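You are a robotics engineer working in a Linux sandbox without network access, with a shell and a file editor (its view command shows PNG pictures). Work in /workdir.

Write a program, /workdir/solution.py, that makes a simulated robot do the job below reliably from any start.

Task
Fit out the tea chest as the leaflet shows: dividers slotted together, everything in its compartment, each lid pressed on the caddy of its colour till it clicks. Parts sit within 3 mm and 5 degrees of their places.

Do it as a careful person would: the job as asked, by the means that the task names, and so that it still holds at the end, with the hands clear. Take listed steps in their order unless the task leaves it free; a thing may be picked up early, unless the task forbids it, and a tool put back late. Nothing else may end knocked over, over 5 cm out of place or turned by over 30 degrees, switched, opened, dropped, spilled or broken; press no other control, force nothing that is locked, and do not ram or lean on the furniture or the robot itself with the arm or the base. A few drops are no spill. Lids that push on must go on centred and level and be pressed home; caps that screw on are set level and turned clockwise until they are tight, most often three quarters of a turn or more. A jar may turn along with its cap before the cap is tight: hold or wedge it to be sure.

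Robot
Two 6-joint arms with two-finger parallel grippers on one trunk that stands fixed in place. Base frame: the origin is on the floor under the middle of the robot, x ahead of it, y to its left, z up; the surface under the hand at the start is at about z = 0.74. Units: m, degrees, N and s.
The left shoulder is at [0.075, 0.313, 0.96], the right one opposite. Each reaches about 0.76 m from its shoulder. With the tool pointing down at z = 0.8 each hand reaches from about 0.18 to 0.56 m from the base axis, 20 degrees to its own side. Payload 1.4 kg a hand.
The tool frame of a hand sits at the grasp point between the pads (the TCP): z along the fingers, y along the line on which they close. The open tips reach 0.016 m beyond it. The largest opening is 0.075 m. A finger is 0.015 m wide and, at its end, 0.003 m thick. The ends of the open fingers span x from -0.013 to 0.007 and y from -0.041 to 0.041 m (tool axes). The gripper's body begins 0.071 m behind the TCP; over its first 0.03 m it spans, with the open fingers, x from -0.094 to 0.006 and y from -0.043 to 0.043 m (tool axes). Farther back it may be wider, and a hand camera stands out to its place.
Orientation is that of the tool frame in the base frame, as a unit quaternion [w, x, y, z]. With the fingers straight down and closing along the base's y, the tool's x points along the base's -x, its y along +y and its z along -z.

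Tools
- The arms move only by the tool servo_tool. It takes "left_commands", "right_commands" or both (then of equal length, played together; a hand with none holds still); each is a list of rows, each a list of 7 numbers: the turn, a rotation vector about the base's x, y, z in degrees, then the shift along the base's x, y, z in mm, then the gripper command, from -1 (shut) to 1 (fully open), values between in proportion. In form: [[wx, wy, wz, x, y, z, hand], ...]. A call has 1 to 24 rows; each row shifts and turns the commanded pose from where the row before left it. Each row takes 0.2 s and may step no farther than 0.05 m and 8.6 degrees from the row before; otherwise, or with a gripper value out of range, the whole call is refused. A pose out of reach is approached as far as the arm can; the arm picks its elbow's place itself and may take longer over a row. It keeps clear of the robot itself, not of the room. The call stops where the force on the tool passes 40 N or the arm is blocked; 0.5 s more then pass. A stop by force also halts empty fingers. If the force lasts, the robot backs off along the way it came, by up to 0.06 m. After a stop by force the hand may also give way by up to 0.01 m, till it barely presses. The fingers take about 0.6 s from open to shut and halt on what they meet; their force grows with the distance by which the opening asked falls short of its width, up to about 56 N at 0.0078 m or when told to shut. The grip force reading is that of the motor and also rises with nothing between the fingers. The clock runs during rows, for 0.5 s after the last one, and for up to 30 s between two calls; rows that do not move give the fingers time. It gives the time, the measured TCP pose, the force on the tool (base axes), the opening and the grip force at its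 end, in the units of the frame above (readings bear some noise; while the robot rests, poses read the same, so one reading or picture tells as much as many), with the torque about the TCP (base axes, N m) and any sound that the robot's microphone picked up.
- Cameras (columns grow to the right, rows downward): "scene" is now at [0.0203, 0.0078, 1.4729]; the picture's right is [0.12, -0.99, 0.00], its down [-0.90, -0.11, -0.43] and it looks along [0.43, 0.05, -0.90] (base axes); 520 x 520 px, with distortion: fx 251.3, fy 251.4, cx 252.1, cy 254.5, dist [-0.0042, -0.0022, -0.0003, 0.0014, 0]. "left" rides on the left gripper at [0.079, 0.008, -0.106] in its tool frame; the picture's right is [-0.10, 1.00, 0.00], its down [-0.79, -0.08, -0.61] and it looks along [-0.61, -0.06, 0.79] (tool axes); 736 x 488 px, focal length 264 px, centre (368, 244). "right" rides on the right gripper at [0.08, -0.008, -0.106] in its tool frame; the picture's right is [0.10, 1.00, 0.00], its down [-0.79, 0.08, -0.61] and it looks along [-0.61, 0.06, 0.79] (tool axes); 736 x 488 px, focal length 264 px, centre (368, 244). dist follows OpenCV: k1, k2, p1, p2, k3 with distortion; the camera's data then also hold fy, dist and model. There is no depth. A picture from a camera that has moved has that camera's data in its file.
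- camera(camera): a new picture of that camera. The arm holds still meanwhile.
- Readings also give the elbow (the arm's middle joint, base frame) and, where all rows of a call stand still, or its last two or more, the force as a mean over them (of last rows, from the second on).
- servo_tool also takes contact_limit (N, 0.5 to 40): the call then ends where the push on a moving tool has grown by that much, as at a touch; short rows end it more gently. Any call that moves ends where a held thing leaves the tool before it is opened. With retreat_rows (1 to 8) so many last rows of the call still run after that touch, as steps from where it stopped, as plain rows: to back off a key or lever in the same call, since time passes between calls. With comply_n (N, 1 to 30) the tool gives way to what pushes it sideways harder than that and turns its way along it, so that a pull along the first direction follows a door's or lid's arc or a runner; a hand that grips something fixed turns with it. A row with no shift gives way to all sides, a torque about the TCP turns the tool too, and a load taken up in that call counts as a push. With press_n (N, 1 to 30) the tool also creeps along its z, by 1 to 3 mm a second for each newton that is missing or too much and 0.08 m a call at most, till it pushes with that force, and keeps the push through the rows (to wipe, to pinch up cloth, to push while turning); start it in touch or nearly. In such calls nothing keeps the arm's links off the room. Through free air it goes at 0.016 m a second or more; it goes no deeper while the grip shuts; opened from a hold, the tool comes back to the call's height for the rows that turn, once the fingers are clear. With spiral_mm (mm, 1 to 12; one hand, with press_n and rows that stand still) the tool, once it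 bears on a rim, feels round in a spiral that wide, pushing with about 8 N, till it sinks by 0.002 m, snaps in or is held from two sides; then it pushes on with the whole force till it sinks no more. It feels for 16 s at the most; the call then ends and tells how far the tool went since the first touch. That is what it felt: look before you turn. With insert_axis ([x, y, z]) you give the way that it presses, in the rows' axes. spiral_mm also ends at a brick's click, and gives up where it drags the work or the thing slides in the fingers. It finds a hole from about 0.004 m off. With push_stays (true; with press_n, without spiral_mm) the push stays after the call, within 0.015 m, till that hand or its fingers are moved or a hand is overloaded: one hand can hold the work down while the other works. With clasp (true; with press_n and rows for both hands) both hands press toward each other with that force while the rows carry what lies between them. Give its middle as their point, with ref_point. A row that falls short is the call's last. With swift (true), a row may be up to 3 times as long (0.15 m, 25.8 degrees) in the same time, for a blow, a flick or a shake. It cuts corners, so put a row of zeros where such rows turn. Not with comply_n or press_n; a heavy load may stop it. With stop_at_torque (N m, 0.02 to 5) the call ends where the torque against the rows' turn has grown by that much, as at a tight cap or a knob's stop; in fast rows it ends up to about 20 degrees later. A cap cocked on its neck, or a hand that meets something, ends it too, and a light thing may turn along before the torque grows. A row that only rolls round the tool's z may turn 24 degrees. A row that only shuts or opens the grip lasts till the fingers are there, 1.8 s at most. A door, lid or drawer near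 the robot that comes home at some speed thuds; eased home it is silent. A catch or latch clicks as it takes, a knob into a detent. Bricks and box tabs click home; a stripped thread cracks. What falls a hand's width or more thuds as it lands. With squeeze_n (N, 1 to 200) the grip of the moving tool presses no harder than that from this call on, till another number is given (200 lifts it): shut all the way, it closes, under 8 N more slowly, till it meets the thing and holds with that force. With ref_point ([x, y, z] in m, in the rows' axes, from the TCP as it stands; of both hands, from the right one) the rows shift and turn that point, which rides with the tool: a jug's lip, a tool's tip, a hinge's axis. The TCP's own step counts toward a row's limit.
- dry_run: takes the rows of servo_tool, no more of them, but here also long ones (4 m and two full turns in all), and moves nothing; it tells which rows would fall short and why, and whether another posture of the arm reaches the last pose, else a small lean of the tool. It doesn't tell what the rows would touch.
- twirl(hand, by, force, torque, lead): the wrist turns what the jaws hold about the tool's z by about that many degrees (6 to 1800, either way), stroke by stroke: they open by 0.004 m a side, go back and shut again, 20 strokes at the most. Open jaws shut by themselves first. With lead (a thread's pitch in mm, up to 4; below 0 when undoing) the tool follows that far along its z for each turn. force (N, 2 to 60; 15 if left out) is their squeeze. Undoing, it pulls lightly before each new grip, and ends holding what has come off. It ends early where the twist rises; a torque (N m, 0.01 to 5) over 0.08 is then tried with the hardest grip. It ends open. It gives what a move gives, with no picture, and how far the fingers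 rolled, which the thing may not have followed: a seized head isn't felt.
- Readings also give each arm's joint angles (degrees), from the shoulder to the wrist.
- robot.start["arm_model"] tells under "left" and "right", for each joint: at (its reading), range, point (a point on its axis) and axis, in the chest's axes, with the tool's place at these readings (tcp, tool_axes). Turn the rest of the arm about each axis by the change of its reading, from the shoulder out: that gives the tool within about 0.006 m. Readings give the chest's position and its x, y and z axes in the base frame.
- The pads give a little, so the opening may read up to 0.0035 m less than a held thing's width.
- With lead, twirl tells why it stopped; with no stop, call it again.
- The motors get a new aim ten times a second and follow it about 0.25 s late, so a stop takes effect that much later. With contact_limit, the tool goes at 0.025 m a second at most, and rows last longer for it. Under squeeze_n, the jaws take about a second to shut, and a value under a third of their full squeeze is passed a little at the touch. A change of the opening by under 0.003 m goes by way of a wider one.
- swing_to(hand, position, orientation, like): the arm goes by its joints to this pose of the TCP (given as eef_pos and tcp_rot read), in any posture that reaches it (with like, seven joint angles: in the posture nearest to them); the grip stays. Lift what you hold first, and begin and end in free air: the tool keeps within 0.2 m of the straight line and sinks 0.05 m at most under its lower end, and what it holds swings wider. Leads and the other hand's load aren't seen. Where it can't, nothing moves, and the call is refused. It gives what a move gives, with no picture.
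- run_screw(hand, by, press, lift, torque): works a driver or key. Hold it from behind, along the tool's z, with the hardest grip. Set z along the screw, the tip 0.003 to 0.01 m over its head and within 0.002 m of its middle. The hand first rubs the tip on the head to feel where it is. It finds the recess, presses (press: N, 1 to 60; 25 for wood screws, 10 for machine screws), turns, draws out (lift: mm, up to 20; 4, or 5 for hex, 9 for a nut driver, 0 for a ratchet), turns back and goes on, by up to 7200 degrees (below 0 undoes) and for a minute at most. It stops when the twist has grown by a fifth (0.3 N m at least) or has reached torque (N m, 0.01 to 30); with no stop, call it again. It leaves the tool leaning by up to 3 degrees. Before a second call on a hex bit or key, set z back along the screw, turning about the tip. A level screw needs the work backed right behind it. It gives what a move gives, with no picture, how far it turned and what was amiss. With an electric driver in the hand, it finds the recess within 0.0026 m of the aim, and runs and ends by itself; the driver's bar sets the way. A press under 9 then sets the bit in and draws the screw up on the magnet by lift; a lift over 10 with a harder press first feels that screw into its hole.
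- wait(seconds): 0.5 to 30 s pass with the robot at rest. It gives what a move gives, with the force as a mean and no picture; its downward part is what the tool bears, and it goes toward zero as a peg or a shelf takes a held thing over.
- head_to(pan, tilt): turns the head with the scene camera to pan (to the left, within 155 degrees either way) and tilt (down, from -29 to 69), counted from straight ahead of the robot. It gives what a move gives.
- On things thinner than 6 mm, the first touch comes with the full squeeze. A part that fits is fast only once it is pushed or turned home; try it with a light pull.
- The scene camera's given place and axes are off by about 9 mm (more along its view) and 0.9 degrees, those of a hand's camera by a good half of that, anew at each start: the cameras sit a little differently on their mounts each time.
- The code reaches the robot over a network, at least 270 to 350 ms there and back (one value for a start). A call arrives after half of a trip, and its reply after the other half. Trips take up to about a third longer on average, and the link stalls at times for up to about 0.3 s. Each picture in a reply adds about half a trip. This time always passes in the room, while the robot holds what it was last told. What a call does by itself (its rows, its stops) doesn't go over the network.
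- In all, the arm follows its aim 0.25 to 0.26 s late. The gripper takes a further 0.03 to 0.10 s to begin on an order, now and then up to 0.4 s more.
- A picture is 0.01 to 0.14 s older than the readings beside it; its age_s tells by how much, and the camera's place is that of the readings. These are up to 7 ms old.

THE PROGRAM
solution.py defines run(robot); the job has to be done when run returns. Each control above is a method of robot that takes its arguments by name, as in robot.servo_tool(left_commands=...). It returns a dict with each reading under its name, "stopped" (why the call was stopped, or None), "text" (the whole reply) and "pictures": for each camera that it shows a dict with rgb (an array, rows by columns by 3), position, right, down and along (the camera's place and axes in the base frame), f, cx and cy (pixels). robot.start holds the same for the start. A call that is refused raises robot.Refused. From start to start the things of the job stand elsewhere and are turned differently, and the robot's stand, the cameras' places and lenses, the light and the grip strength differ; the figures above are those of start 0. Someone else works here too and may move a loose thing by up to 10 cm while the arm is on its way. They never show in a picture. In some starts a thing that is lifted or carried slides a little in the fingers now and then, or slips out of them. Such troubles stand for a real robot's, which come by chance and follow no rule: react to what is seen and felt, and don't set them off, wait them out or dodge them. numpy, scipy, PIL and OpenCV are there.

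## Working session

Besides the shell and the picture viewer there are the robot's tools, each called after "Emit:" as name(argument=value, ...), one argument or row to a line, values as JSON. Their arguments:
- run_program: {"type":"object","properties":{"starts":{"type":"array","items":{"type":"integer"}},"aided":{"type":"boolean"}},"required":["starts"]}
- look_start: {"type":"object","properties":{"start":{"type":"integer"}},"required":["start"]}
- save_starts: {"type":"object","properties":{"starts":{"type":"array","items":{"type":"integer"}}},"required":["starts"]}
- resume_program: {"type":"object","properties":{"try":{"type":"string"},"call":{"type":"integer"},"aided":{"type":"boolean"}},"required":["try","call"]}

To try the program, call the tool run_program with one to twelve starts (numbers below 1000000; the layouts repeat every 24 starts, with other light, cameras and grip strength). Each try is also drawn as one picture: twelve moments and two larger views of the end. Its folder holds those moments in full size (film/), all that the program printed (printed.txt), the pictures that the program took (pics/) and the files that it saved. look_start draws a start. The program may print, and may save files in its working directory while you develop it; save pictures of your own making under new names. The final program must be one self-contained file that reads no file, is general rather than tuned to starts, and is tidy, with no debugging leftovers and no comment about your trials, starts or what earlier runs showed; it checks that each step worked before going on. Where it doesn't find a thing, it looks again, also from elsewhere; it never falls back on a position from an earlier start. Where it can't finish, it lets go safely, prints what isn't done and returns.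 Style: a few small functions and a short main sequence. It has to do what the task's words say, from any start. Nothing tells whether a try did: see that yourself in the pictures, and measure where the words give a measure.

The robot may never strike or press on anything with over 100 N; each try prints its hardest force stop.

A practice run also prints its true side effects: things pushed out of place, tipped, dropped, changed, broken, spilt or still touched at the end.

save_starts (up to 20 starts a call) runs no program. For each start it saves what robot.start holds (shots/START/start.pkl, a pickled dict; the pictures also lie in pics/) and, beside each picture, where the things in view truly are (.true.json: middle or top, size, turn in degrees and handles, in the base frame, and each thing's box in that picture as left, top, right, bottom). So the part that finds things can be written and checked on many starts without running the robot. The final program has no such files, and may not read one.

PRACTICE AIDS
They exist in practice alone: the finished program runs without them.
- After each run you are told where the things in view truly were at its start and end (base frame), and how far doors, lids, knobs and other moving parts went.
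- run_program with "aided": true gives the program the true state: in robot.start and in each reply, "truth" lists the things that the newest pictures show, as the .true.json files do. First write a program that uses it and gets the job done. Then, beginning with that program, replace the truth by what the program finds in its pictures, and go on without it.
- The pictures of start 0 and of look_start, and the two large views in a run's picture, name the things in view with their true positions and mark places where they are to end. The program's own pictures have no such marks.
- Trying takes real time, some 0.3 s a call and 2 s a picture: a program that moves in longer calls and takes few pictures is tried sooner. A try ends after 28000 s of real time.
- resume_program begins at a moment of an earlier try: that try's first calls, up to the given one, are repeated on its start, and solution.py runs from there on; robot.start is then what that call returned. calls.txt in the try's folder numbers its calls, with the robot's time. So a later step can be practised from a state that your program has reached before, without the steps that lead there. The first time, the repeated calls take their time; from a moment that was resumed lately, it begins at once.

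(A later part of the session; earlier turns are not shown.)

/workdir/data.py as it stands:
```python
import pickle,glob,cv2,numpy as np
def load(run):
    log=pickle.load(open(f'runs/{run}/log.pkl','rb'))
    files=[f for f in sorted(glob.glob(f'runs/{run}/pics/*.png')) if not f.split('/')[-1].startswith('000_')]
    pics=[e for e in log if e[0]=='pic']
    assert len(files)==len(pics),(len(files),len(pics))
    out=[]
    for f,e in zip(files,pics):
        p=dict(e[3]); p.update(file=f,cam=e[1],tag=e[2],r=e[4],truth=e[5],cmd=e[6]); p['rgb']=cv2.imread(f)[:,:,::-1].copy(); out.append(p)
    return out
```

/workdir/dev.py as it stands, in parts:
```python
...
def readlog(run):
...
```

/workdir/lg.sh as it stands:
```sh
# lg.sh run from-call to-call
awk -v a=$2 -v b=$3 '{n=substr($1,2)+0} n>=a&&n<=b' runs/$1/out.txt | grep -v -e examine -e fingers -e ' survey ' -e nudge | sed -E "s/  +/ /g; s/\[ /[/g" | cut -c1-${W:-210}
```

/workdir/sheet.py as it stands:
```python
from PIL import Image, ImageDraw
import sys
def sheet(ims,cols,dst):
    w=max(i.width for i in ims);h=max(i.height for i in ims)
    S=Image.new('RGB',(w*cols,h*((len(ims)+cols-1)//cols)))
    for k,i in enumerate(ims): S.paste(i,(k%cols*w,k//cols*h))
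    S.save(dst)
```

Emit:
run_program(
  starts=[52,50,30,31,47,67,56,63,57,58],
  aided=true,
)

```text
start 52: the program ran to its end; ended at 1896 s after 1030 calls; force stops 0; side effects: none; picture: runs/014_start52/film.png
truly, at the start (base frame, m): long divider middle [0.488, 0.146, 0.767], turned 0.0 degrees; short divider middle [0.408, 0.188, 0.767], turned 0.0 degrees; short divider middle [0.408, 0.238, 0.767], turned 0.0 degrees; short divider middle [0.408, 0.288, 0.767], turned 0.0 degrees; short divider middle [0.408, 0.338, 0.767], turned 0.0 degrees; green tea caddy middle [0.691, -0.224, 0.77], turned 119.0 degrees; yellow tea caddy middle [0.454, -0.443, 0.778], turned -63.0 degrees; red tea caddy middle [0.577, -0.522, 0.775], turned -5.0 degrees; blue tea caddy middle [0.6, -0.297, 0.778], turned -90.0 degrees; purple tea caddy middle [0.314, -0.291, 0.774], turned -30.0 degrees; honey jar middle [0.639, 0.252, 0.777], turned 25.0 degrees; creamer jar middle [0.614, 0.352, 0.777], turned -128.0 degrees; pink sugar carton middle [0.531, 0.3, 0.777], turned 116.0 degrees; creamer jar middle [0.462, 0.433, 0.769], turned -130.0 degrees; honey jar middle [0.685, 0.473, 0.769], turned -117.0 degrees; green caddy lid middle [0.778, -0.393, 0.748], turned -116.0 degrees
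truly, at the end (base frame, m): long divider middle [0.513, -0.067, 0.767], turned -90.0 degrees; short divider middle [0.513, -0.151, 0.767], turned 0.0 degrees; short divider middle [0.513, -0.039, 0.767], turned 0.0 degrees; short divider middle [0.513, -0.095, 0.767], turned 0.0 degrees; short divider middle [0.513, 0.017, 0.767], turned 0.0 degrees; green tea caddy middle [0.542, 0.043, 0.778], turned 160.0 degrees; yellow tea caddy middle [0.541, -0.01, 0.778], turned -2.0 degrees; red tea caddy middle [0.542, -0.067, 0.778], turned 63.0 degrees; blue tea caddy middle [0.542, -0.124, 0.778], turned -16.0 degrees; purple tea caddy middle [0.539, -0.179, 0.778], turned -81.0 degrees; honey jar middle [0.484, -0.178, 0.777], turned -74.0 degrees; creamer jar middle [0.483, -0.124, 0.777], turned 176.0 degrees; pink sugar carton middle [0.484, -0.068, 0.777], turned 180.0 degrees; creamer jar middle [0.486, -0.009, 0.777], turned 165.0 degrees; honey jar middle [0.485, 0.045, 0.777], turned -156.0 degrees; green caddy lid middle [0.87, -0.41, 0.748], turned -150.0 degrees
Setback: the blue caddy has slipped out.
Setback: the green lid was missed.
Setback: the green lid is out of reach.
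Setback: the green lid is out of reach.
Setback: the green lid is out of reach.
Setback: the green lid is out of reach.
Setback: the green lid is out of reach.
Setback: the green lid is out of reach.
Setback: the green lid is out of reach.
Setback: the green lid is out of reach.
Setback: the green lid is out of reach.
Setback: the pink carton has slipped out.
Setback: the amber jar has slipped out.
Setback: the green lid is out of reach.
Setback: the green lid is out of reach.
Setback: the green lid is out of reach.
Setback: the green lid is out of reach.
Setback: the green lid is out of reach.
Setback: the green lid is out of reach.
Setback: the green lid is out of reach.
Setback: the green lid is out of reach.
Not done: the green lid at y = 112 mm.

start 50: the program ran to its end; ended at 3627 s after 1719 calls; force stops 0; side effects: none; picture: runs/014_start50/film.png
truly, at the start (base frame, m): long divider middle [0.488, 0.096, 0.767], turned 0.0 degrees; short divider middle [0.408, 0.138, 0.767], turned 0.0 degrees; short divider middle [0.408, 0.188, 0.767], turned 0.0 degrees; short divider middle [0.408, 0.238, 0.767], turned 0.0 degrees; short divider middle [0.408, 0.288, 0.767], turned 0.0 degrees; green tea caddy middle [0.813, -0.375, 0.77], turned 15.0 degrees; yellow tea caddy middle [0.34, -0.569, 0.776], turned 164.0 degrees; red tea caddy middle [0.596, -0.628, 0.77], turned 170.0 degrees; blue tea caddy middle [0.6, -0.347, 0.778], turned -90.0 degrees; purple tea caddy middle [0.675, -0.549, 0.77], turned -159.0 degrees; honey jar middle [0.507, 0.347, 0.769], turned -115.0 degrees; creamer jar middle [0.613, 0.313, 0.777], turned -157.0 degrees; pink sugar carton middle [0.531, 0.198, 0.777], turned 65.0 degrees; creamer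 jar middle [0.415, 0.415, 0.769], turned 89.0 degrees; honey jar middle [0.707, 0.327, 0.769], turned -56.0 degrees; green caddy lid middle [0.315, -0.37, 0.753], turned 169.0 degrees
truly, at the end (base frame, m): long divider middle [0.527, -0.118, 0.767], turned 95.0 degrees; short divider middle [0.535, -0.202, 0.767], turned 5.0 degrees; short divider middle [0.529, -0.146, 0.767], turned 5.0 degrees; short divider middle [0.519, -0.034, 0.767], turned 5.0 degrees; short divider middle [0.525, -0.091, 0.767], turned 5.0 degrees; green tea caddy middle [0.543, -0.002, 0.778], turned 126.0 degrees; yellow tea caddy middle [0.351, -0.135, 0.77], turned -94.0 degrees; red tea caddy middle [0.553, -0.115, 0.778], turned -100.0 degrees; blue tea caddy middle [0.56, -0.171, 0.778], turned -24.0 degrees; purple tea caddy middle [0.566, -0.227, 0.778], turned -134.0 degrees; honey jar middle [0.488, -0.011, 0.777], turned -170.0 degrees; creamer jar middle [0.504, -0.176, 0.777], turned 72.0 degrees; pink sugar carton middle [0.499, -0.12, 0.777], turned 5.0 degrees; creamer jar middle [0.494, -0.065, 0.777], turned -42.0 degrees; honey jar middle [0.509, -0.232, 0.777], turned -111.0 degrees; green caddy lid middle [0.543, -0.002, 0.806], turned -122.0 degrees
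Setback: the wood long divider does not go down.
Setback: the yellow caddy is not to be seen.
Setback: something holds the right hand up.
Setback: something holds the right hand up.
Setback: something holds the right hand up.
Setback: something holds the right hand up.
Setback: something holds the right hand up.
Setback: the right arm did not get where it was sent.
Setback: the amber jar is not to be seen.
Setback: the amber jar is not to be seen.
Setback: the amber jar is not to be seen.
Setback: the amber jar is not to be seen.
Setback: the amber jar is not to be seen.
Setback: the amber jar is not to be seen.
Setback: the amber jar is not to be seen.
Setback: the amber jar is not to be seen.
Setback: the amber jar is not to be seen.
Setback: the amber jar is not to be seen.
Setback: the amber jar is not to be seen.
Setback: the amber jar is not to be seen.
Setback: something holds the right hand up.
Setback: something holds the right hand up.
Setback: something holds the right hand up.
Setback: the amber jar is not to be seen.
Setback: the amber jar is not to be seen.
Setback: the amber jar is not to be seen.
Setback: the amber jar is not to be seen.
Setback: something holds the right hand up.
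Setback: something holds the right hand up.
Setback: something holds the right hand up.
Setback: the amber jar is not to be seen.
Setback: the amber jar is not to be seen.
Setback: the amber jar is not to be seen.
Not done: the yellow caddy at y = 56 mm.
Not done: the green closed caddy at y = 112 mm.
Not done: the yellow lid at y = 56 mm.

start 30: the program ran to its end; ended at 1726 s after 923 calls; force stops 0; side effects: none; picture: runs/014_start30/film.png
truly, at the start (base frame, m): long divider middle [0.538, 0.096, 0.767], turned 0.0 degrees; short divider middle [0.458, 0.138, 0.767], turned 0.0 degrees; short divider middle [0.458, 0.188, 0.767], turned 0.0 degrees; short divider middle [0.458, 0.238, 0.767], turned 0.0 degrees; short divider middle [0.458, 0.288, 0.767], turned 0.0 degrees; green tea caddy middle [0.716, -0.484, 0.774], turned 179.0 degrees; yellow tea caddy middle [0.53, -0.652, 0.77], turned -79.0 degrees; red tea caddy middle [0.592, -0.543, 0.778], turned 87.0 degrees; blue tea caddy middle [0.339, -0.231, 0.77], turned -133.0 degrees; purple tea caddy middle [0.578, -0.389, 0.778], turned -90.0 degrees; honey jar middle [0.465, 0.367, 0.769], turned 119.0 degrees; creamer jar middle [0.714, 0.287, 0.773], turned -143.0 degrees; pink sugar carton middle [0.56, 0.339, 0.774], turned -173.0 degrees; creamer jar middle [0.767, 0.177, 0.769], turned 64.0 degrees; honey jar middle [0.721, 0.392, 0.769], turned 0.0 degrees; green caddy lid middle [0.498, -0.517, 0.756], turned 180.0 degrees
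truly, at the end (base frame, m): long divider middle [0.564, -0.118, 0.767], turned 90.0 degrees; short divider middle [0.564, -0.202, 0.767], turned 0.0 degrees; short divider middle [0.565, -0.146, 0.767], turned 0.0 degrees; short divider middle [0.565, -0.034, 0.767], turned -1.0 degrees; short divider middle [0.565, -0.09, 0.767], turned 0.0 degrees; green tea caddy middle [0.591, -0.006, 0.778], turned -30.0 degrees; yellow tea caddy middle [0.594, -0.062, 0.778], turned -8.0 degrees; red tea caddy middle [0.591, -0.118, 0.778], turned 153.0 degrees; blue tea caddy middle [0.592, -0.175, 0.778], turned -106.0 degrees; purple tea caddy middle [0.593, -0.23, 0.778], turned -47.0 degrees; honey jar middle [0.535, -0.23, 0.777], turned 62.0 degrees; creamer jar middle [0.535, -0.176, 0.777], turned 179.0 degrees; pink sugar carton middle [0.536, -0.119, 0.777], turned 180.0 degrees; creamer jar middle [0.535, -0.062, 0.777], turned 35.0 degrees; honey jar middle [0.536, -0.006, 0.777], turned 2.0 degrees; green caddy lid middle [0.591, -0.006, 0.806], turned -120.0 degrees
Setback: the green caddy has slipped out.
Setback: the pink carton has slipped out.
Setback: the pink carton has slipped out.

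start 31: the program ran to its end; ended at 2439 s after 1501 calls; force stops 0; side effects: none; picture: runs/014_start31/film.png
truly, at the start (base frame, m): long divider middle [0.488, 0.096, 0.767], turned 0.0 degrees; short divider middle [0.408, 0.138, 0.767], turned 0.0 degrees; short divider middle [0.408, 0.188, 0.767], turned 0.0 degrees; short divider middle [0.408, 0.238, 0.767], turned 0.0 degrees; short divider middle [0.408, 0.288, 0.767], turned 0.0 degrees; green tea caddy middle [0.514, -0.583, 0.77], turned 131.0 degrees; yellow tea caddy middle [0.632, -0.62, 0.77], turned -179.0 degrees; red tea caddy middle [0.6, -0.517, 0.778], turned -90.0 degrees; blue tea caddy middle [0.6, -0.347, 0.778], turned -90.0 degrees; purple tea caddy middle [0.528, -0.389, 0.778], turned -90.0 degrees; honey jar middle [0.579, 0.237, 0.777], turned -135.0 degrees; creamer jar middle [0.736, 0.349, 0.769], turned -68.0 degrees; pink sugar carton middle [0.608, 0.382, 0.769], turned -117.0 degrees; creamer jar middle [0.695, 0.255, 0.769], turned 111.0 degrees; honey jar middle [0.309, 0.272, 0.769], turned -10.0 degrees; green caddy lid middle [0.29, -0.433, 0.748], turned -89.0 degrees
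truly, at the end (base frame, m): long divider middle [0.511, -0.117, 0.767], turned 90.0 degrees; short divider middle [0.512, -0.201, 0.767], turned 0.0 degrees; short divider middle [0.512, -0.144, 0.767], turned 0.0 degrees; short divider middle [0.511, -0.033, 0.767], turned 0.0 degrees; short divider middle [0.512, -0.089, 0.767], turned 1.0 degrees; green tea caddy middle [0.538, -0.005, 0.778], turned -164.0 degrees; yellow tea caddy middle [0.541, -0.061, 0.778], turned -89.0 degrees; red tea caddy middle [0.54, -0.119, 0.778], turned -56.0 degrees; blue tea caddy middle [0.542, -0.173, 0.778], turned -44.0 degrees; purple tea caddy middle [0.541, -0.229, 0.778], turned -49.0 degrees; honey jar middle [0.484, -0.005, 0.777], turned -158.0 degrees; creamer jar middle [0.481, -0.062, 0.777], turned -95.0 degrees; pink sugar carton middle [0.485, -0.117, 0.777], turned 179.0 degrees; creamer jar middle [0.483, -0.172, 0.777], turned 77.0 degrees; honey jar middle [0.483, -0.229, 0.777], turned -66.0 degrees; green caddy lid middle [0.538, -0.005, 0.806], turned 38.0 degrees
Setback: something holds the left hand up.
Setback: the red caddy has slipped out.
Setback: the blue lid has not clicked.
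Setback: the white jar has slipped out.

start 47: the program ran to its end; ended at 1452 s after 865 calls; force stops 0; side effects: none; picture: runs/014_start47/film.png
truly, at the start (base frame, m): long divider middle [0.488, 0.146, 0.767], turned 0.0 degrees; short divider middle [0.408, 0.188, 0.767], turned 0.0 degrees; short divider middle [0.408, 0.238, 0.767], turned 0.0 degrees; short divider middle [0.408, 0.288, 0.767], turned 0.0 degrees; short divider middle [0.408, 0.338, 0.767], turned 0.0 degrees; green tea caddy middle [0.395, -0.522, 0.775], turned 129.0 degrees; yellow tea caddy middle [0.496, -0.487, 0.778], turned 46.0 degrees; red tea caddy middle [0.6, -0.467, 0.778], turned -90.0 degrees; blue tea caddy middle [0.316, -0.487, 0.775], turned 98.0 degrees; purple tea caddy middle [0.586, -0.574, 0.77], turned 152.0 degrees; honey jar middle [0.634, 0.35, 0.777], turned 45.0 degrees; creamer jar middle [0.495, 0.452, 0.769], turned -52.0 degrees; pink sugar carton middle [0.626, 0.239, 0.777], turned -52.0 degrees; creamer jar middle [0.517, 0.355, 0.777], turned 99.0 degrees; honey jar middle [0.734, 0.269, 0.769], turned 36.0 degrees; green caddy lid middle [0.759, -0.405, 0.748], turned -5.0 degrees
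truly, at the end (base frame, m): long divider middle [0.514, -0.067, 0.767], turned -90.0 degrees; short divider middle [0.514, -0.152, 0.767], turned 0.0 degrees; short divider middle [0.514, 0.017, 0.767], turned 0.0 degrees; short divider middle [0.514, -0.096, 0.767], turned 0.0 degrees; short divider middle [0.514, -0.039, 0.767], turned 0.0 degrees; green tea caddy middle [0.542, 0.043, 0.778], turned -117.0 degrees; yellow tea caddy middle [0.542, -0.011, 0.778], turned 111.0 degrees; red tea caddy middle [0.543, -0.067, 0.778], turned -30.0 degrees; blue tea caddy middle [0.54, -0.122, 0.778], turned -97.0 degrees; purple tea caddy middle [0.543, -0.179, 0.778], turned -130.0 degrees; honey jar middle [0.487, -0.18, 0.777], turned -27.0 degrees; creamer jar middle [0.485, -0.011, 0.777], turned -111.0 degrees; pink sugar carton middle [0.485, -0.067, 0.777], turned 180.0 degrees; creamer jar middle [0.487, -0.125, 0.777], turned 43.0 degrees; honey jar middle [0.485, 0.044, 0.777], turned -34.0 degrees; green caddy lid middle [0.542, 0.043, 0.806], turned -5.0 degrees
Setback: the amber jar is not where it was.

start 67: the program ran to its end; ended at 2116 s after 1297 calls; force stops 3, the hardest at 40 N; side effects: none; picture: runs/014_start67/film.png
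truly, at the start (base frame, m): long divider middle [0.538, 0.096, 0.767], turned 0.0 degrees; short divider middle [0.458, 0.138, 0.767], turned 0.0 degrees; short divider middle [0.458, 0.188, 0.767], turned 0.0 degrees; short divider middle [0.458, 0.238, 0.767], turned 0.0 degrees; short divider middle [0.458, 0.288, 0.767], turned 0.0 degrees; green tea caddy middle [0.414, -0.577, 0.774], turned 22.0 degrees; yellow tea caddy middle [0.706, -0.607, 0.77], turned -57.0 degrees; red tea caddy middle [0.797, -0.386, 0.77], turned 7.0 degrees; blue tea caddy middle [0.52, -0.641, 0.77], turned -16.0 degrees; purple tea caddy middle [0.368, -0.46, 0.775], turned 79.0 degrees; honey jar middle [0.671, 0.285, 0.777], turned 96.0 degrees; creamer jar middle [0.732, 0.183, 0.769], turned -160.0 degrees; pink sugar carton middle [0.568, 0.201, 0.777], turned -20.0 degrees; creamer jar middle [0.54, 0.398, 0.769], turned 168.0 degrees; honey jar middle [0.728, 0.391, 0.769], turned 114.0 degrees; green caddy lid middle [0.511, -0.54, 0.756], turned 22.0 degrees
truly, at the end (base frame, m): long divider middle [0.565, -0.117, 0.767], turned 90.0 degrees; short divider middle [0.566, -0.201, 0.767], turned 0.0 degrees; short divider middle [0.566, -0.146, 0.767], turned 0.0 degrees; short divider middle [0.565, -0.033, 0.767], turned 0.0 degrees; short divider middle [0.565, -0.089, 0.767], turned 0.0 degrees; green tea caddy middle [0.592, -0.005, 0.778], turned 133.0 degrees; yellow tea caddy middle [0.595, -0.062, 0.778], turned 62.0 degrees; blue tea caddy middle [0.593, -0.174, 0.778], turned 69.0 degrees; purple tea caddy middle [0.594, -0.227, 0.778], turned -123.0 degrees; honey jar middle [0.536, -0.228, 0.777], turned 57.0 degrees; creamer jar middle [0.537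, -0.059, 0.777], turned -90.0 degrees; pink sugar carton middle [0.538, -0.118, 0.777], turned -180.0 degrees; creamer jar middle [0.537, -0.172, 0.777], turned 122.0 degrees; honey jar middle [0.537, -0.005, 0.777], turned 82.0 degrees; green caddy lid middle [0.592, -0.005, 0.806], turned 91.0 degrees; yellow caddy lid middle [0.595, -0.062, 0.806], turned 23.0 degrees
Setback: the right arm fell short: stopped in row 1 (right hand): the force on the tool passed its limit at 40 N (the readings are from after the stop); the commanded pose is now the measured one.
Setback: something holds the right hand up.
Setback: something holds the right hand up.
Setback: the right arm fell short: stopped in row 1 (right hand): the force on the tool passed its limit at 40 N (the readings are from after the stop); the commanded pose is now the measured one.
Setback: the right arm fell short: stopped in row 1 (right hand): the force on the tool passed its limit at 40 N (the readings are from after the stop); the commanded pose is now the measured one.
Setback: the chest is not where it was.
Setback: the pink carton is not where it was.
Setback: something holds the right hand up.
Setback: the chest is not where it was.

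start 56: the program ran to its end; ended at 1383 s after 818 calls; force stops 0; side effects: none; picture: runs/014_start56/film.png
truly, at the start (base frame, m): long divider middle [0.488, 0.096, 0.767], turned 0.0 degrees; short divider middle [0.408, 0.138, 0.767], turned 0.0 degrees; short divider middle [0.408, 0.188, 0.767], turned 0.0 degrees; short divider middle [0.408, 0.238, 0.767], turned 0.0 degrees; short divider middle [0.408, 0.288, 0.767], turned 0.0 degrees; green tea caddy middle [0.505, -0.491, 0.778], turned 92.0 degrees; yellow tea caddy middle [0.804, -0.436, 0.77], turned 28.0 degrees; red tea caddy middle [0.468, -0.602, 0.77], turned -23.0 degrees; blue tea caddy middle [0.679, -0.513, 0.77], turned 98.0 degrees; purple tea caddy middle [0.606, -0.538, 0.778], turned 24.0 degrees; honey jar middle [0.662, -0.143, 0.769], turned -97.0 degrees; creamer jar middle [0.606, 0.364, 0.769], turned 170.0 degrees; pink sugar carton middle [0.684, 0.373, 0.769], turned 150.0 degrees; creamer jar middle [0.485, 0.364, 0.769], turned -86.0 degrees; honey jar middle [0.302, 0.179, 0.769], turned -179.0 degrees; green caddy lid middle [0.59, -0.65, 0.748], turned -169.0 degrees
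truly, at the end (base frame, m): long divider middle [0.513, -0.117, 0.767], turned 90.0 degrees; short divider middle [0.513, -0.201, 0.767], turned 0.0 degrees; short divider middle [0.513, -0.145, 0.767], turned 0.0 degrees; short divider middle [0.513, -0.034, 0.767], turned 0.0 degrees; short divider middle [0.513, -0.09, 0.767], turned 0.0 degrees; green tea caddy middle [0.542, -0.007, 0.778], turned -172.0 degrees; yellow tea caddy middle [0.541, -0.063, 0.778], turned 119.0 degrees; red tea caddy middle [0.54, -0.119, 0.778], turned 63.0 degrees; blue tea caddy middle [0.54, -0.171, 0.778], turned -169.0 degrees; purple tea caddy middle [0.541, -0.231, 0.778], turned 94.0 degrees; honey jar middle [0.485, -0.006, 0.777], turned -67.0 degrees; creamer jar middle [0.484, -0.061, 0.777], turned 116.0 degrees; pink sugar carton middle [0.485, -0.118, 0.777], turned 0.0 degrees; creamer jar middle [0.483, -0.175, 0.777], turned -148.0 degrees; honey jar middle [0.485, -0.229, 0.777], turned 153.0 degrees; green caddy lid middle [0.542, -0.007, 0.806], turned -53.0 degrees
Setback: the wood long divider does not find its grooves.

start 63: the program ran to its end; ended at 1892 s after 1061 calls; force stops 0; side effects: none; picture: runs/014_start63/film.png
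truly, at the start (base frame, m): long divider middle [0.488, 0.096, 0.767], turned 0.0 degrees; short divider middle [0.408, 0.138, 0.767], turned 0.0 degrees; short divider middle [0.408, 0.188, 0.767], turned 0.0 degrees; short divider middle [0.408, 0.238, 0.767], turned 0.0 degrees; short divider middle [0.408, 0.288, 0.767], turned 0.0 degrees; green tea caddy middle [0.6, -0.432, 0.778], turned -90.0 degrees; yellow tea caddy middle [0.521, -0.61, 0.77], turned 87.0 degrees; red tea caddy middle [0.611, -0.552, 0.778], turned 124.0 degrees; blue tea caddy middle [0.525, -0.513, 0.778], turned 121.0 degrees; purple tea caddy middle [0.775, -0.535, 0.77], turned -116.0 degrees; honey jar middle [0.718, 0.272, 0.769], turned -174.0 degrees; creamer jar middle [0.629, 0.383, 0.761], turned 178.0 degrees; pink sugar carton middle [0.455, 0.379, 0.769], turned 88.0 degrees; creamer jar middle [0.384, 0.414, 0.769], turned 176.0 degrees; honey jar middle [0.309, 0.308, 0.772], turned -2.0 degrees; green caddy lid middle [0.4, -0.573, 0.753], turned -167.0 degrees
truly, at the end (base frame, m): long divider middle [0.52, -0.116, 0.767], turned 91.0 degrees; short divider middle [0.521, -0.2, 0.767], turned 1.0 degrees; short divider middle [0.52, -0.144, 0.767], turned 1.0 degrees; short divider middle [0.519, -0.032, 0.767], turned 1.0 degrees; short divider middle [0.52, -0.088, 0.767], turned 0.0 degrees; green tea caddy middle [0.546, -0.004, 0.778], turned -44.0 degrees; yellow tea caddy middle [0.547, -0.06, 0.778], turned 168.0 degrees; red tea caddy middle [0.548, -0.114, 0.778], turned -165.0 degrees; blue tea caddy middle [0.549, -0.171, 0.778], turned -151.0 degrees; purple tea caddy middle [0.55, -0.228, 0.778], turned -92.0 degrees; honey jar middle [0.489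, -0.003, 0.777], turned -177.0 degrees; creamer jar middle [0.493, -0.061, 0.777], turned -42.0 degrees; pink sugar carton middle [0.492, -0.114, 0.777], turned 1.0 degrees; creamer jar middle [0.493, -0.171, 0.777], turned 165.0 degrees; honey jar middle [0.492, -0.227, 0.777], turned -147.0 degrees; green caddy lid middle [0.546, -0.004, 0.806], turned -62.0 degrees
Setback: the wood short divider does not find its grooves.
Setback: the wood short divider does not find its grooves.
Setback: the white jar is not where it was.

start 57: the program ran to its end; ended at 1921 s after 1146 calls; force stops 0; side effects: none; picture: runs/014_start57/film.png
truly, at the start (base frame, m): long divider middle [0.488, 0.246, 0.767], turned 0.0 degrees; short divider middle [0.408, 0.288, 0.767], turned 0.0 degrees; short divider middle [0.408, 0.338, 0.767], turned 0.0 degrees; short divider middle [0.408, 0.388, 0.767], turned 0.0 degrees; short divider middle [0.408, 0.438, 0.767], turned 0.0 degrees; green tea caddy middle [0.556, -0.448, 0.77], turned -98.0 degrees; yellow tea caddy middle [0.721, -0.195, 0.77], turned -102.0 degrees; red tea caddy middle [0.678, -0.498, 0.77], turned -67.0 degrees; blue tea caddy middle [0.703, -0.273, 0.77], turned 12.0 degrees; purple tea caddy middle [0.365, -0.403, 0.778], turned -144.0 degrees; honey jar middle [0.694, 0.375, 0.769], turned -136.0 degrees; creamer jar middle [0.422, 0.541, 0.769], turned 54.0 degrees; pink sugar carton middle [0.598, 0.314, 0.777], turned -14.0 degrees; creamer jar middle [0.725, 0.465, 0.769], turned -78.0 degrees; honey jar middle [0.509, 0.44, 0.777], turned -118.0 degrees; green caddy lid middle [0.298, -0.122, 0.748], turned -112.0 degrees
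truly, at the end (base frame, m): long divider middle [0.51, 0.032, 0.767], turned -91.0 degrees; short divider middle [0.509, -0.052, 0.767], turned 0.0 degrees; short divider middle [0.509, 0.004, 0.767], turned -1.0 degrees; short divider middle [0.51, 0.06, 0.767], turned -1.0 degrees; short divider middle [0.511, 0.117, 0.767], turned -1.0 degrees; green tea caddy middle [0.539, 0.143, 0.778], turned -24.0 degrees; yellow tea caddy middle [0.537, 0.085, 0.778], turned -63.0 degrees; red tea caddy middle [0.536, 0.031, 0.778], turned 6.0 degrees; blue tea caddy middle [0.537, -0.026, 0.778], turned 55.0 degrees; purple tea caddy middle [0.535, -0.08, 0.778], turned -90.0 degrees; honey jar middle [0.483, 0.145, 0.777], turned 131.0 degrees; creamer jar middle [0.48, -0.025, 0.777], turned -17.0 degrees; pink sugar carton middle [0.484, 0.033, 0.777], turned -1.0 degrees; creamer jar middle [0.482, 0.089, 0.777], turned -178.0 degrees; honey jar middle [0.481, -0.079, 0.777], turned -176.0 degrees; green caddy lid middle [0.539, 0.143, 0.806], turned -78.0 degrees
Setback: the wood long divider does not find its grooves.
Setback: the pink carton is not where it was.

start 58: the program ran to its end; ended at 539 s after 202 calls; force stops 0; side effects: none; picture: runs/014_start58/film.png
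truly, at the start (base frame, m): long divider middle [0.488, 0.246, 0.767], turned 0.0 degrees; short divider middle [0.408, 0.288, 0.767], turned 0.0 degrees; short divider middle [0.408, 0.338, 0.767], turned 0.0 degrees; short divider middle [0.408, 0.388, 0.767], turned 0.0 degrees; short divider middle [0.408, 0.438, 0.767], turned 0.0 degrees; green tea caddy middle [0.78, -0.297, 0.77], turned -122.0 degrees; yellow tea caddy middle [0.528, -0.325, 0.778], turned -90.0 degrees; red tea caddy middle [0.491, -0.46, 0.77], turned 38.0 degrees; blue tea caddy middle [0.6, -0.197, 0.778], turned -90.0 degrees; purple tea caddy middle [0.654, -0.455, 0.77], turned 93.0 degrees; honey jar middle [0.681, 0.331, 0.769], turned -55.0 degrees; creamer jar middle [0.433, 0.577, 0.769], turned -134.0 degrees; pink sugar carton middle [0.736, 0.5, 0.769], turned 2.0 degrees; creamer jar middle [0.697, 0.407, 0.769], turned 175.0 degrees; honey jar middle [0.553, 0.537, 0.769], turned -30.0 degrees; green caddy lid middle [0.405, -0.373, 0.756], turned -38.0 degrees
truly, at the end (base frame, m): long divider middle [0.486, 0.221, 0.751], turned -2.0 degrees; short divider middle [0.408, 0.288, 0.767], turned 0.0 degrees; short divider middle [0.408, 0.338, 0.767], turned 0.0 degrees; short divider middle [0.408, 0.388, 0.767], turned 0.0 degrees; short divider middle [0.408, 0.438, 0.767], turned 0.0 degrees; green tea caddy middle [0.78, -0.297, 0.77], turned -122.0 degrees; yellow tea caddy middle [0.528, -0.325, 0.778], turned -90.0 degrees; red tea caddy middle [0.491, -0.46, 0.77], turned 38.0 degrees; blue tea caddy middle [0.6, -0.197, 0.778], turned -90.0 degrees; purple tea caddy middle [0.654, -0.455, 0.77], turned 93.0 degrees; honey jar middle [0.681, 0.331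, 0.769], turned -55.0 degrees; creamer jar middle [0.433, 0.577, 0.769], turned -134.0 degrees; pink sugar carton middle [0.736, 0.5, 0.769], turned 2.0 degrees; creamer jar middle [0.697, 0.407, 0.769], turned 175.0 degrees; honey jar middle [0.553, 0.537, 0.769], turned -30.0 degrees; green caddy lid middle [0.405, -0.373, 0.756], turned -38.0 degrees
Setback: the wood long divider does not go down.
Setback: the left hand has no way to put the wood long divider down.
Setback: the left hand has no way to put the wood long divider down.
Setback: the left hand has no way to put the wood long divider down.
Setback: the left hand has no way to put the wood long divider down.
Setback: the left hand has no way to put the wood long divider down.
Setback: the left hand has no way to put the wood long divider down.
Setback: the left hand has no way to put the wood long divider down.
Setback: the left hand has no way to put the wood long divider down.
Setback: the left hand has no way to put the wood long divider down.
Setback: the wood long divider is not where it was.
Setback: the wood long divider is out of reach.
Setback: the wood long divider is not where it was.
Setback: the wood long divider is out of reach.
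Setback: the wood long divider is out of reach.
Setback: the wood long divider is out of reach.
Setback: the wood long divider is out of reach.
Setback: the wood long divider was missed.
Not done: the wood long divider at y = 0 mm.
Not done: the wood short divider at y = -84 mm.
Not done: the wood short divider at y = -28 mm.
Not done: the wood short divider at y = 28 mm.
Not done: the wood short divider at y = 84 mm.
Not done: the green caddy at y = 112 mm.
Not done: the yellow caddy at y = 56 mm.
Not done: the red caddy at y = 0 mm.
Not done: the blue caddy at y = -56 mm.
Not done: the purple caddy at y = -112 mm.
Not done: the green lid at y = 112 mm.
Not done: the yellow lid at y = 56 mm.
Not done: the red lid at y = 0 mm.
Not done: the blue lid at y = -56 mm.
Not done: the purple lid at y = -112 mm.
Not done: the pink carton at y = 0 mm.
Not done: the amber jar at y = -112 mm.
Not done: the white jar at y = -56 mm.
Not done: the white jar at y = 56 mm.
Not done: the amber jar at y = 112 mm.
```

```bash
cd /workdir && grep -n "SETBACK\|DONE\|FAILED\|bounds" runs/014_start58/out.txt | head -8 | cut -c1-160; W=170 sh lg.sh 014_start58 50 135 | grep -v -e TRUTH -e calib -e ' move '
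```

```text
122:[57 p25 t132] bounds [[-238. -602.    0.]
197:[96 p42 t213] SETBACK the wood long divider does not go down
200:[98 p42 t222] SETBACK the left hand has no way to put the wood long divider down
201:[98 p42 t222] SETBACK the left hand has no way to put the wood long divider down
202:[98 p42 t222] SETBACK the left hand has no way to put the wood long divider down
203:[98 p42 t222] SETBACK the left hand has no way to put the wood long divider down
204:[98 p42 t222] SETBACK the left hand has no way to put the wood long divider down
205:[98 p42 t222] SETBACK the left hand has no way to put the wood long divider down
[57 p25 t132] bounds [[-238. -602. 0.]
[57 p25 t132] PLAN wood long divider at y = 0 mm left 1.69
[59 p26 t166] sight wood long divider [-2.13 -0.06 0.69 -0.1 -0.07 0.12] q 0.92 0.96 shown 0.69 [1.7 0.32 0.58 0.16 0.22 0.11]
[59 p26 t166] take wood long divider left 1.69 tilt 25.02 25.00 at [494.16 245.61 748.02 -0.03 0.06 179.89]
[61 p27 t169] sight wood long divider [-0.15 1.91 -0.1 -0.05 0.03 0.21] q 0.74 0.90 shown 0.74 [2.59 0.32 0.58 0.16 0.22 0.11]
[66 p27 t175] gripped wood long divider 2.90 [-0.04 -1.23 -1.24 -0.06 -0.2 -0.17]
[66 p27 t175] destination True [521.64 32.47 748. 0. 0. -90.08] tilt 25.19 margin 27.05
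[68 p28 t180] chest left [-0.57 -2.57 -0.69 -0.12 0.27 -0.16] q 0.92 shown 0.54 [0.33 0.79 0.43 0.29 0.23 0.12]
[68 p28 t180] load wood long divider [0.01 0.14 0.24 0.02 -1.63 0.03] q 0.85 0.85 shown 0.37 [2.7 0.39 2.59 0.33 1.64 0.19]
[71 p29 t187] chest left [-0.47 0.83 -0.91 -0.18 0.18 0.01] q 0.89 shown 0.48 [0.33 0.68 0.38 0.21 0.31 0.11]
[72 p30 t187] chest right [1.67 1.95 0.79 0.01 -0.37 0.1 ] q 0.99 shown 0.75 [0.39 0.33 0.4 0.15 0.18 0.17]
[72 p30 t187] load wood long divider [0.44 0.12 0.07 0.02 0.45 0.1 ] q 0.81 0.94 shown 0.38 [2.69 0.39 2.59 0.34 1.69 0.19]
[72 p30 t187] side wood long divider [-1.6 0. 2.9 -0. 1.23 0. ] q 0.76 0.83 shown 0.96 [0.36 0.32 0.35 0.1 0.13 0.1 ]
[72 p30 t187] hover [3.6 1.79 43.01 0.4 1.73 -0.01] [9.59 1.03]
[78 p30 t195] aimed [0.32 2.95 46.9 0.45 -0.35 0.12] 0 0 0
[79 p30 t197] lean left 3 miss [0.05 -0.33 6.87 -0.01 -0.04 -0.21] F [9.8 -3.7 3.1] [-0.26, 0.07, -0.04]
[80 p31 t197] chest left [0.17 2.35 -0.92 -0.17 -0.28 0.06] q 0.90 shown 0.48 [0.32 0.55 0.36 0.17 0.33 0.11]
[81 p32 t197] chest right [1.58 -0.64 0.8 0.03 -0.46 0.07] q 0.98 shown 0.75 [0.39 0.33 0.4 0.15 0.19 0.17]
[81 p32 t197] load wood long divider [0.26 -0.06 -0.18 0.1 -0.36 0.28] q 0.80 0.94 shown 0.40 [2.72 0.39 2.61 0.34 1.76 0.18]
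[81 p32 t197] side wood long divider [2.43 0. -0.27 0. 0.23 0. ] q 0.48 0.81 shown 0.93 [0.36 0.32 0.35 0.1 0.13 0.1 ]
[81 p32 t197] entered [1.32 -0.35 33.96 -0.42 -0.13 -0.4 ] [-4.05 -3.42]
[82 p32 t201] lean left 10 miss [1.36 -1.83 20.34 -1.08 -0.11 -0.29] F [1.2 0.7 6.6] [-0.31, 0.09, -0.05]
[83 p33 t201] chest left [1.37 -3.9 -1.54 -0.08 -0.61 -0.1 ] q 0.88 shown 0.46 [0.32 0.46 0.34 0.15 0.39 0.12]
[84 p34 t201] chest right [2.23 -0.65 0.34 0.06 -0.04 0.2 ] q 0.95 shown 0.95 [0.37 0.33 0.35 0.13 0.13 0.14]
[84 p34 t201] load wood long divider [1.54 -0.11 -0.84 0.28 -0.76 0.61] q 0.87 0.85 shown 0.44 [2.46 0.36 2.2 0.56 1.98 0.31]
[84 p34 t201] side wood long divider [-1.83 -0. -1.61 0. -4.14 -0. ] q 0.66 0.86 shown 0.86 [0.45 0.32 0.37 0.1 0.14 0.1 ]
[84 p34 t201] down [1.84 0.41 20.9 -0.09 -6.13 -0.53] [5.78 36.01]
[85 p34 t204] lean left 4 miss [5.19 -4.56 22.99 -2.85 -0.66 -0.45] F [-2.6 3.2 5.6] [-0.54, 0.02, -0.1]
[86 p35 t204] chest left [5.54 3.81 -1.72 0.18 -0.04 0.03] q 0.86 shown 0.45 [0.32 0.45 0.34 0.16 0.47 0.12]
[87 p36 t204] chest right [1.83 -14.58 0.25 0.02 -0.08 0.14] q 0.95 shown 0.94 [0.37 0.33 0.35 0.13 0.13 0.15]
[87 p36 t204] load wood long divider [0.42 -0.22 1.82 1.27 -2.64 -0.03] q 0.83 0.85 shown 0.38 [2.88 0.37 2.76 0.3 2.65 0.18]
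[87 p36 t204] side wood long divider [1.66 0. -4.67 0. -0.45 -0. ] q 0.57 0.65 shown 0.95 [0.5 0.32 0.38 0.1 0.14 0.1 ]
[87 p36 t204] down [11.85 -0.65 22.48 0.07 -6.17 -0.21] [7.26 37.7 ]
[88 p36 t207] lean left 3 miss [-0.08 -9.04 24.99 -3.32 -0.15 -0.34] F [-0.3 0.7 5.9] [-0.56, 0.1, -0.05]
[89 p37 t207] chest left [0.51 1.37 -1.91 0.2 0.02 -0.04] q 0.91 shown 0.42 [0.32 0.48 0.35 0.17 0.5 0.12]
[90 p38 t207] chest right [1.41 -16.05 0.32 -0.01 -0.04 0.09] q 0.94 shown 0.94 [0.37 0.33 0.35 0.13 0.13 0.15]
[90 p38 t207] load wood long divider [0.17 -0.14 1.94 1.28 -2.66 -0.1 ] q 0.81 0.87 shown 0.34 [2.9 0.37 2.78 0.29 2.68 0.19]
[90 p38 t207] side wood long divider [10.65 0. -4.74 0. -0.32 -0. ] q 0.69 0.80 shown 0.86 [0.45 0.32 0.36 0.1 0.13 0.1 ]
[90 p38 t207] down [1.94 -0.4 21.11 0.14 -6.23 -0.2 ] [5.75 36.48]
[91 p38 t210] lean left 5 miss [1.88 -2.45 25.58 -2.42 -1.79 -0.01] F [2.5 -0.2 3.2] [-0.4, 0.29, -0.08]
[92 p39 t210] chest left [4.86 3.78 -1.36 0.19 0.02 -0.2 ] q 0.89 shown 0.40 [0.33 0.5 0.37 0.19 0.6 0.12]
[93 p40 t210] chest right [5.46 -3.6 -3.06 -1.18 -0.35 -1.52] q 0.63 shown 0.89 [0.54 0.39 0.45 0.19 0.16 0.25]
[93 p40 t210] load wood long divider [-0.33 -0. 1.83 1.17 -3.68 0.11] q 0.93 0.86 shown 0.34 [2.83 0.36 2.82 0.28 2.35 0.15]
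[93 p40 t210] side wood long divider [-10.56 -0. 1.36 0. 0.35 -0. ] q 0.58 0.76 shown 0.92 [0.42 0.32 0.37 0.1 0.15 0.1 ]
[93 p40 t210] down [21.84 0.53 21.1 2. -5.77 0.05] [6.88 35.31]
[94 p40 t213] lean left 5 miss [0.61 -12.49 21.39 -4.57 -1.3 0.02] F [4. -2.6 5.2] [-0.36, 0.38, 0.09]
[95 p41 t213] chest left [0.85 -1.36 -1.74 0.28 -0.05 0.25] q 0.91 shown 0.40 [0.33 0.51 0.37 0.2 0.59 0.12]
[96 p42 t213] chest right [4.74 -1.97 -3.44 -1.06 -0.41 -1.62] q 0.65 shown 0.90 [0.55 0.38 0.45 0.18 0.16 0.24]
[96 p42 t213] load wood long divider [-0.13 -0.07 1.68 1.11 -1.67 -0.07] q 0.95 0.86 shown 0.33 [2.84 0.36 2.81 0.28 2.34 0.16]
[96 p42 t213] side wood long divider [-5.6 -0. -0.01 0. 0.77 -0. ] q 0.58 0.77 shown 0.92 [0.42 0.32 0.36 0.1 0.14 0.1 ]
[96 p42 t213] down [22.31 0.21 20.91 1.68 -5.72 0.02] [6.8 35.02]
[96 p42 t213] SETBACK the wood long divider does not go down
[98 p42 t222] SETBACK the left hand has no way to put the wood long divider down
[98 p42 t222] SETBACK the left hand has no way to put the wood long divider down
[98 p42 t222] SETBACK the left hand has no way to put the wood long divider down
[98 p42 t222] SETBACK the left hand has no way to put the wood long divider down
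[98 p42 t222] SETBACK the left hand has no way to put the wood long divider down
[98 p42 t222] SETBACK the left hand has no way to put the wood long divider down
[98 p42 t222] SETBACK the left hand has no way to put the wood long divider down
[98 p42 t222] SETBACK the left hand has no way to put the wood long divider down
[98 p42 t222] SETBACK the left hand has no way to put the wood long divider down
[98 p42 t222] FAILED wood long divider at y = 0 mm 9 False
[100 p42 t229] lean left 4 miss [-0.02 0.68 12.75 0.13 -0.1 0.02] F [1.9 -0.1 8.5] [0.02, 0.18, 0.04]
[103 p42 t237] FAILED wood short divider at y = -84 mm 0 False
[103 p42 t237] FAILED wood short divider at y = -28 mm 0 False
[103 p42 t237] FAILED wood short divider at y = 28 mm 0 False
[103 p42 t237] FAILED wood short divider at y = 84 mm 0 False
[103 p42 t237] FAILED green caddy at y = 112 mm 0 False
[103 p42 t237] FAILED yellow caddy at y = 56 mm 0 False
[103 p42 t237] FAILED red caddy at y = 0 mm 0 False
[103 p42 t237] FAILED blue caddy at y = -56 mm 0 False
[103 p42 t237] FAILED purple caddy at y = -112 mm 0 False
[103 p42 t237] FAILED green lid at y = 112 mm 0 False
[103 p42 t237] FAILED yellow lid at y = 56 mm 0 False
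[103 p42 t237] FAILED red lid at y = 0 mm 0 False
[103 p42 t237] FAILED blue lid at y = -56 mm 0 False
[103 p42 t237] FAILED purple lid at y = -112 mm 0 False
[103 p42 t237] FAILED pink carton at y = 0 mm 0 False
[103 p42 t237] FAILED amber jar at y = -112 mm 0 False
[103 p42 t237] FAILED white jar at y = -56 mm 0 False
[103 p42 t237] FAILED white jar at y = 56 mm 0 False
[103 p42 t237] FAILED amber jar at y = 112 mm 0 False
[113 p46 t259] chest left [-15.99 -7.06 -0.22 -1.3 0.29 0.59] q 0.56 shown 0.94 [0.4 0.51 0.51 0.16 0.36 0.15]
[113 p46 t259] chest left [-16.37 -13.58 0.02 -0.06 0.14 1.26] q 0.92 shown 0.94 [0.34 0.37 0.38 0.12 0.18 0.11]
[113 p46 t259] chest left [1.88 1.02 0.21 -0.11 0.13 0.23] q 0.90 shown 1.00 [0.35 0.38 0.4 0.12 0.16 0.11]
[113 p46 t259] chest right [-1.83 1.62 -1.53 -0.28 0.11 0.02] q 0.96 shown 1.00 [0.32 0.37 0.36 0.11 0.16 0.1 ]
[113 p46 t259] chest right [-0.56 -0.57 -1.08 -0.19 0.1 0.06] q 0.96 shown 1.00 [0.33 0.39 0.41 0.13 0.2 0.11]
[113 p46 t259] PLAN wood long divider at y = 0 mm left 1.57
[115 p47 t263] sight wood long divider [1.37 -14. 0.12 0.01 -0.03 -2.75] q 0.49 0.80 shown 0.73 [5.48 0.47 0.59 0.19 0.22 0.13]
[115 p47 t263] take wood long divider left 1.57 tilt 20.01 20.00 at [495.42 234.29 748.04 -0.08 -0.01 -2.65]
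[117 p48 t265] sight wood long divider [-0.19 0.31 -0.07 0.11 0.03 0.82] q 0.40 0.79 shown 0.75 [1.91 0.33 0.56 0.22 0.21 0.13]
[117 p48 t265] SETBACK the wood long divider is not where it was
[126 p51 t289] search wood long divider [494.87 234.37 759.61 127.1 -2.53 0.73]
[126 p51 t289] PLAN wood long divider at y = 0 mm left inf
[126 p51 t289] SETBACK the wood long divider is out of reach
[133 p54 t322] search wood long divider [499.84 231.18 747.46 -0.02 0.75 178.5 ]
[133 p54 t322] PLAN wood long divider at y = 0 mm left 3.04
[135 p55 t338] sight wood long divider [1.21 4.86 0.52 0.38 0.01 0.8 ] q 0.36 0.59 shown 0.72 [1.81 0.34 0.58 0.21 0.22 0.16]
[135 p55 t338] SETBACK the wood long divider is not where it was
```

```bash
cd /workdir && cat sh.py; python3 sh.py 014_start58 2 1 29 30 31 32 33 34; python3 - <<'EOF'
from dev import *
L=readlog('014_start58')
for k in (71,72,80,81,83,84):
    print(k,[(t['name'],t['centre'],t['yaw'],t['tilt']) for t in L[k][2].get('truth') or [] if 'long' in t['name']])
EOF
```

```text
import sys
from sheet import *
# sh.py run cols scale n n n  (f-pictures; n may be n:x0,y0,x1,y1)
run,cols,sc=sys.argv[1],int(sys.argv[2]),float(sys.argv[3]); ims=[]
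import glob,os
for a in sys.argv[4:]:
    if '/' in a: run,a=a.split('/')
    n,_,box=a.partition(':'); f=f'runs/{run}/f{int(n):03d}.jpg'
    if not os.path.exists(f): f=[x for x in sorted(glob.glob(f'runs/{run}/pics/*.png'),key=lambda x:int(x.split('/')[-1].split('_')[0])) if '/000_' not in x][int(n)-1]
    im=Image.open(f).convert('RGB')
    if box: im=im.crop(tuple(map(int,box.split(','))))
    ims.append(im.resize((int(im.width*sc),int(im.height*sc)),Image.BICUBIC))
sheet(ims,cols,'v/a.png')
71 [('long divider', [0.515, 0.029, 0.812], -90.0, 2)]
72 [('long divider', [0.515, 0.029, 0.812], -90.0, 2)]
80 [('long divider', [0.513, 0.031, 0.803], -90.0, 0)]
81 [('long divider', [0.513, 0.031, 0.803], -90.0, 0)]
83 [('long divider', [0.515, 0.029, 0.788], -90.0, 6)]
84 [('long divider', [0.515, 0.029, 0.788], -90.0, 6)]
```

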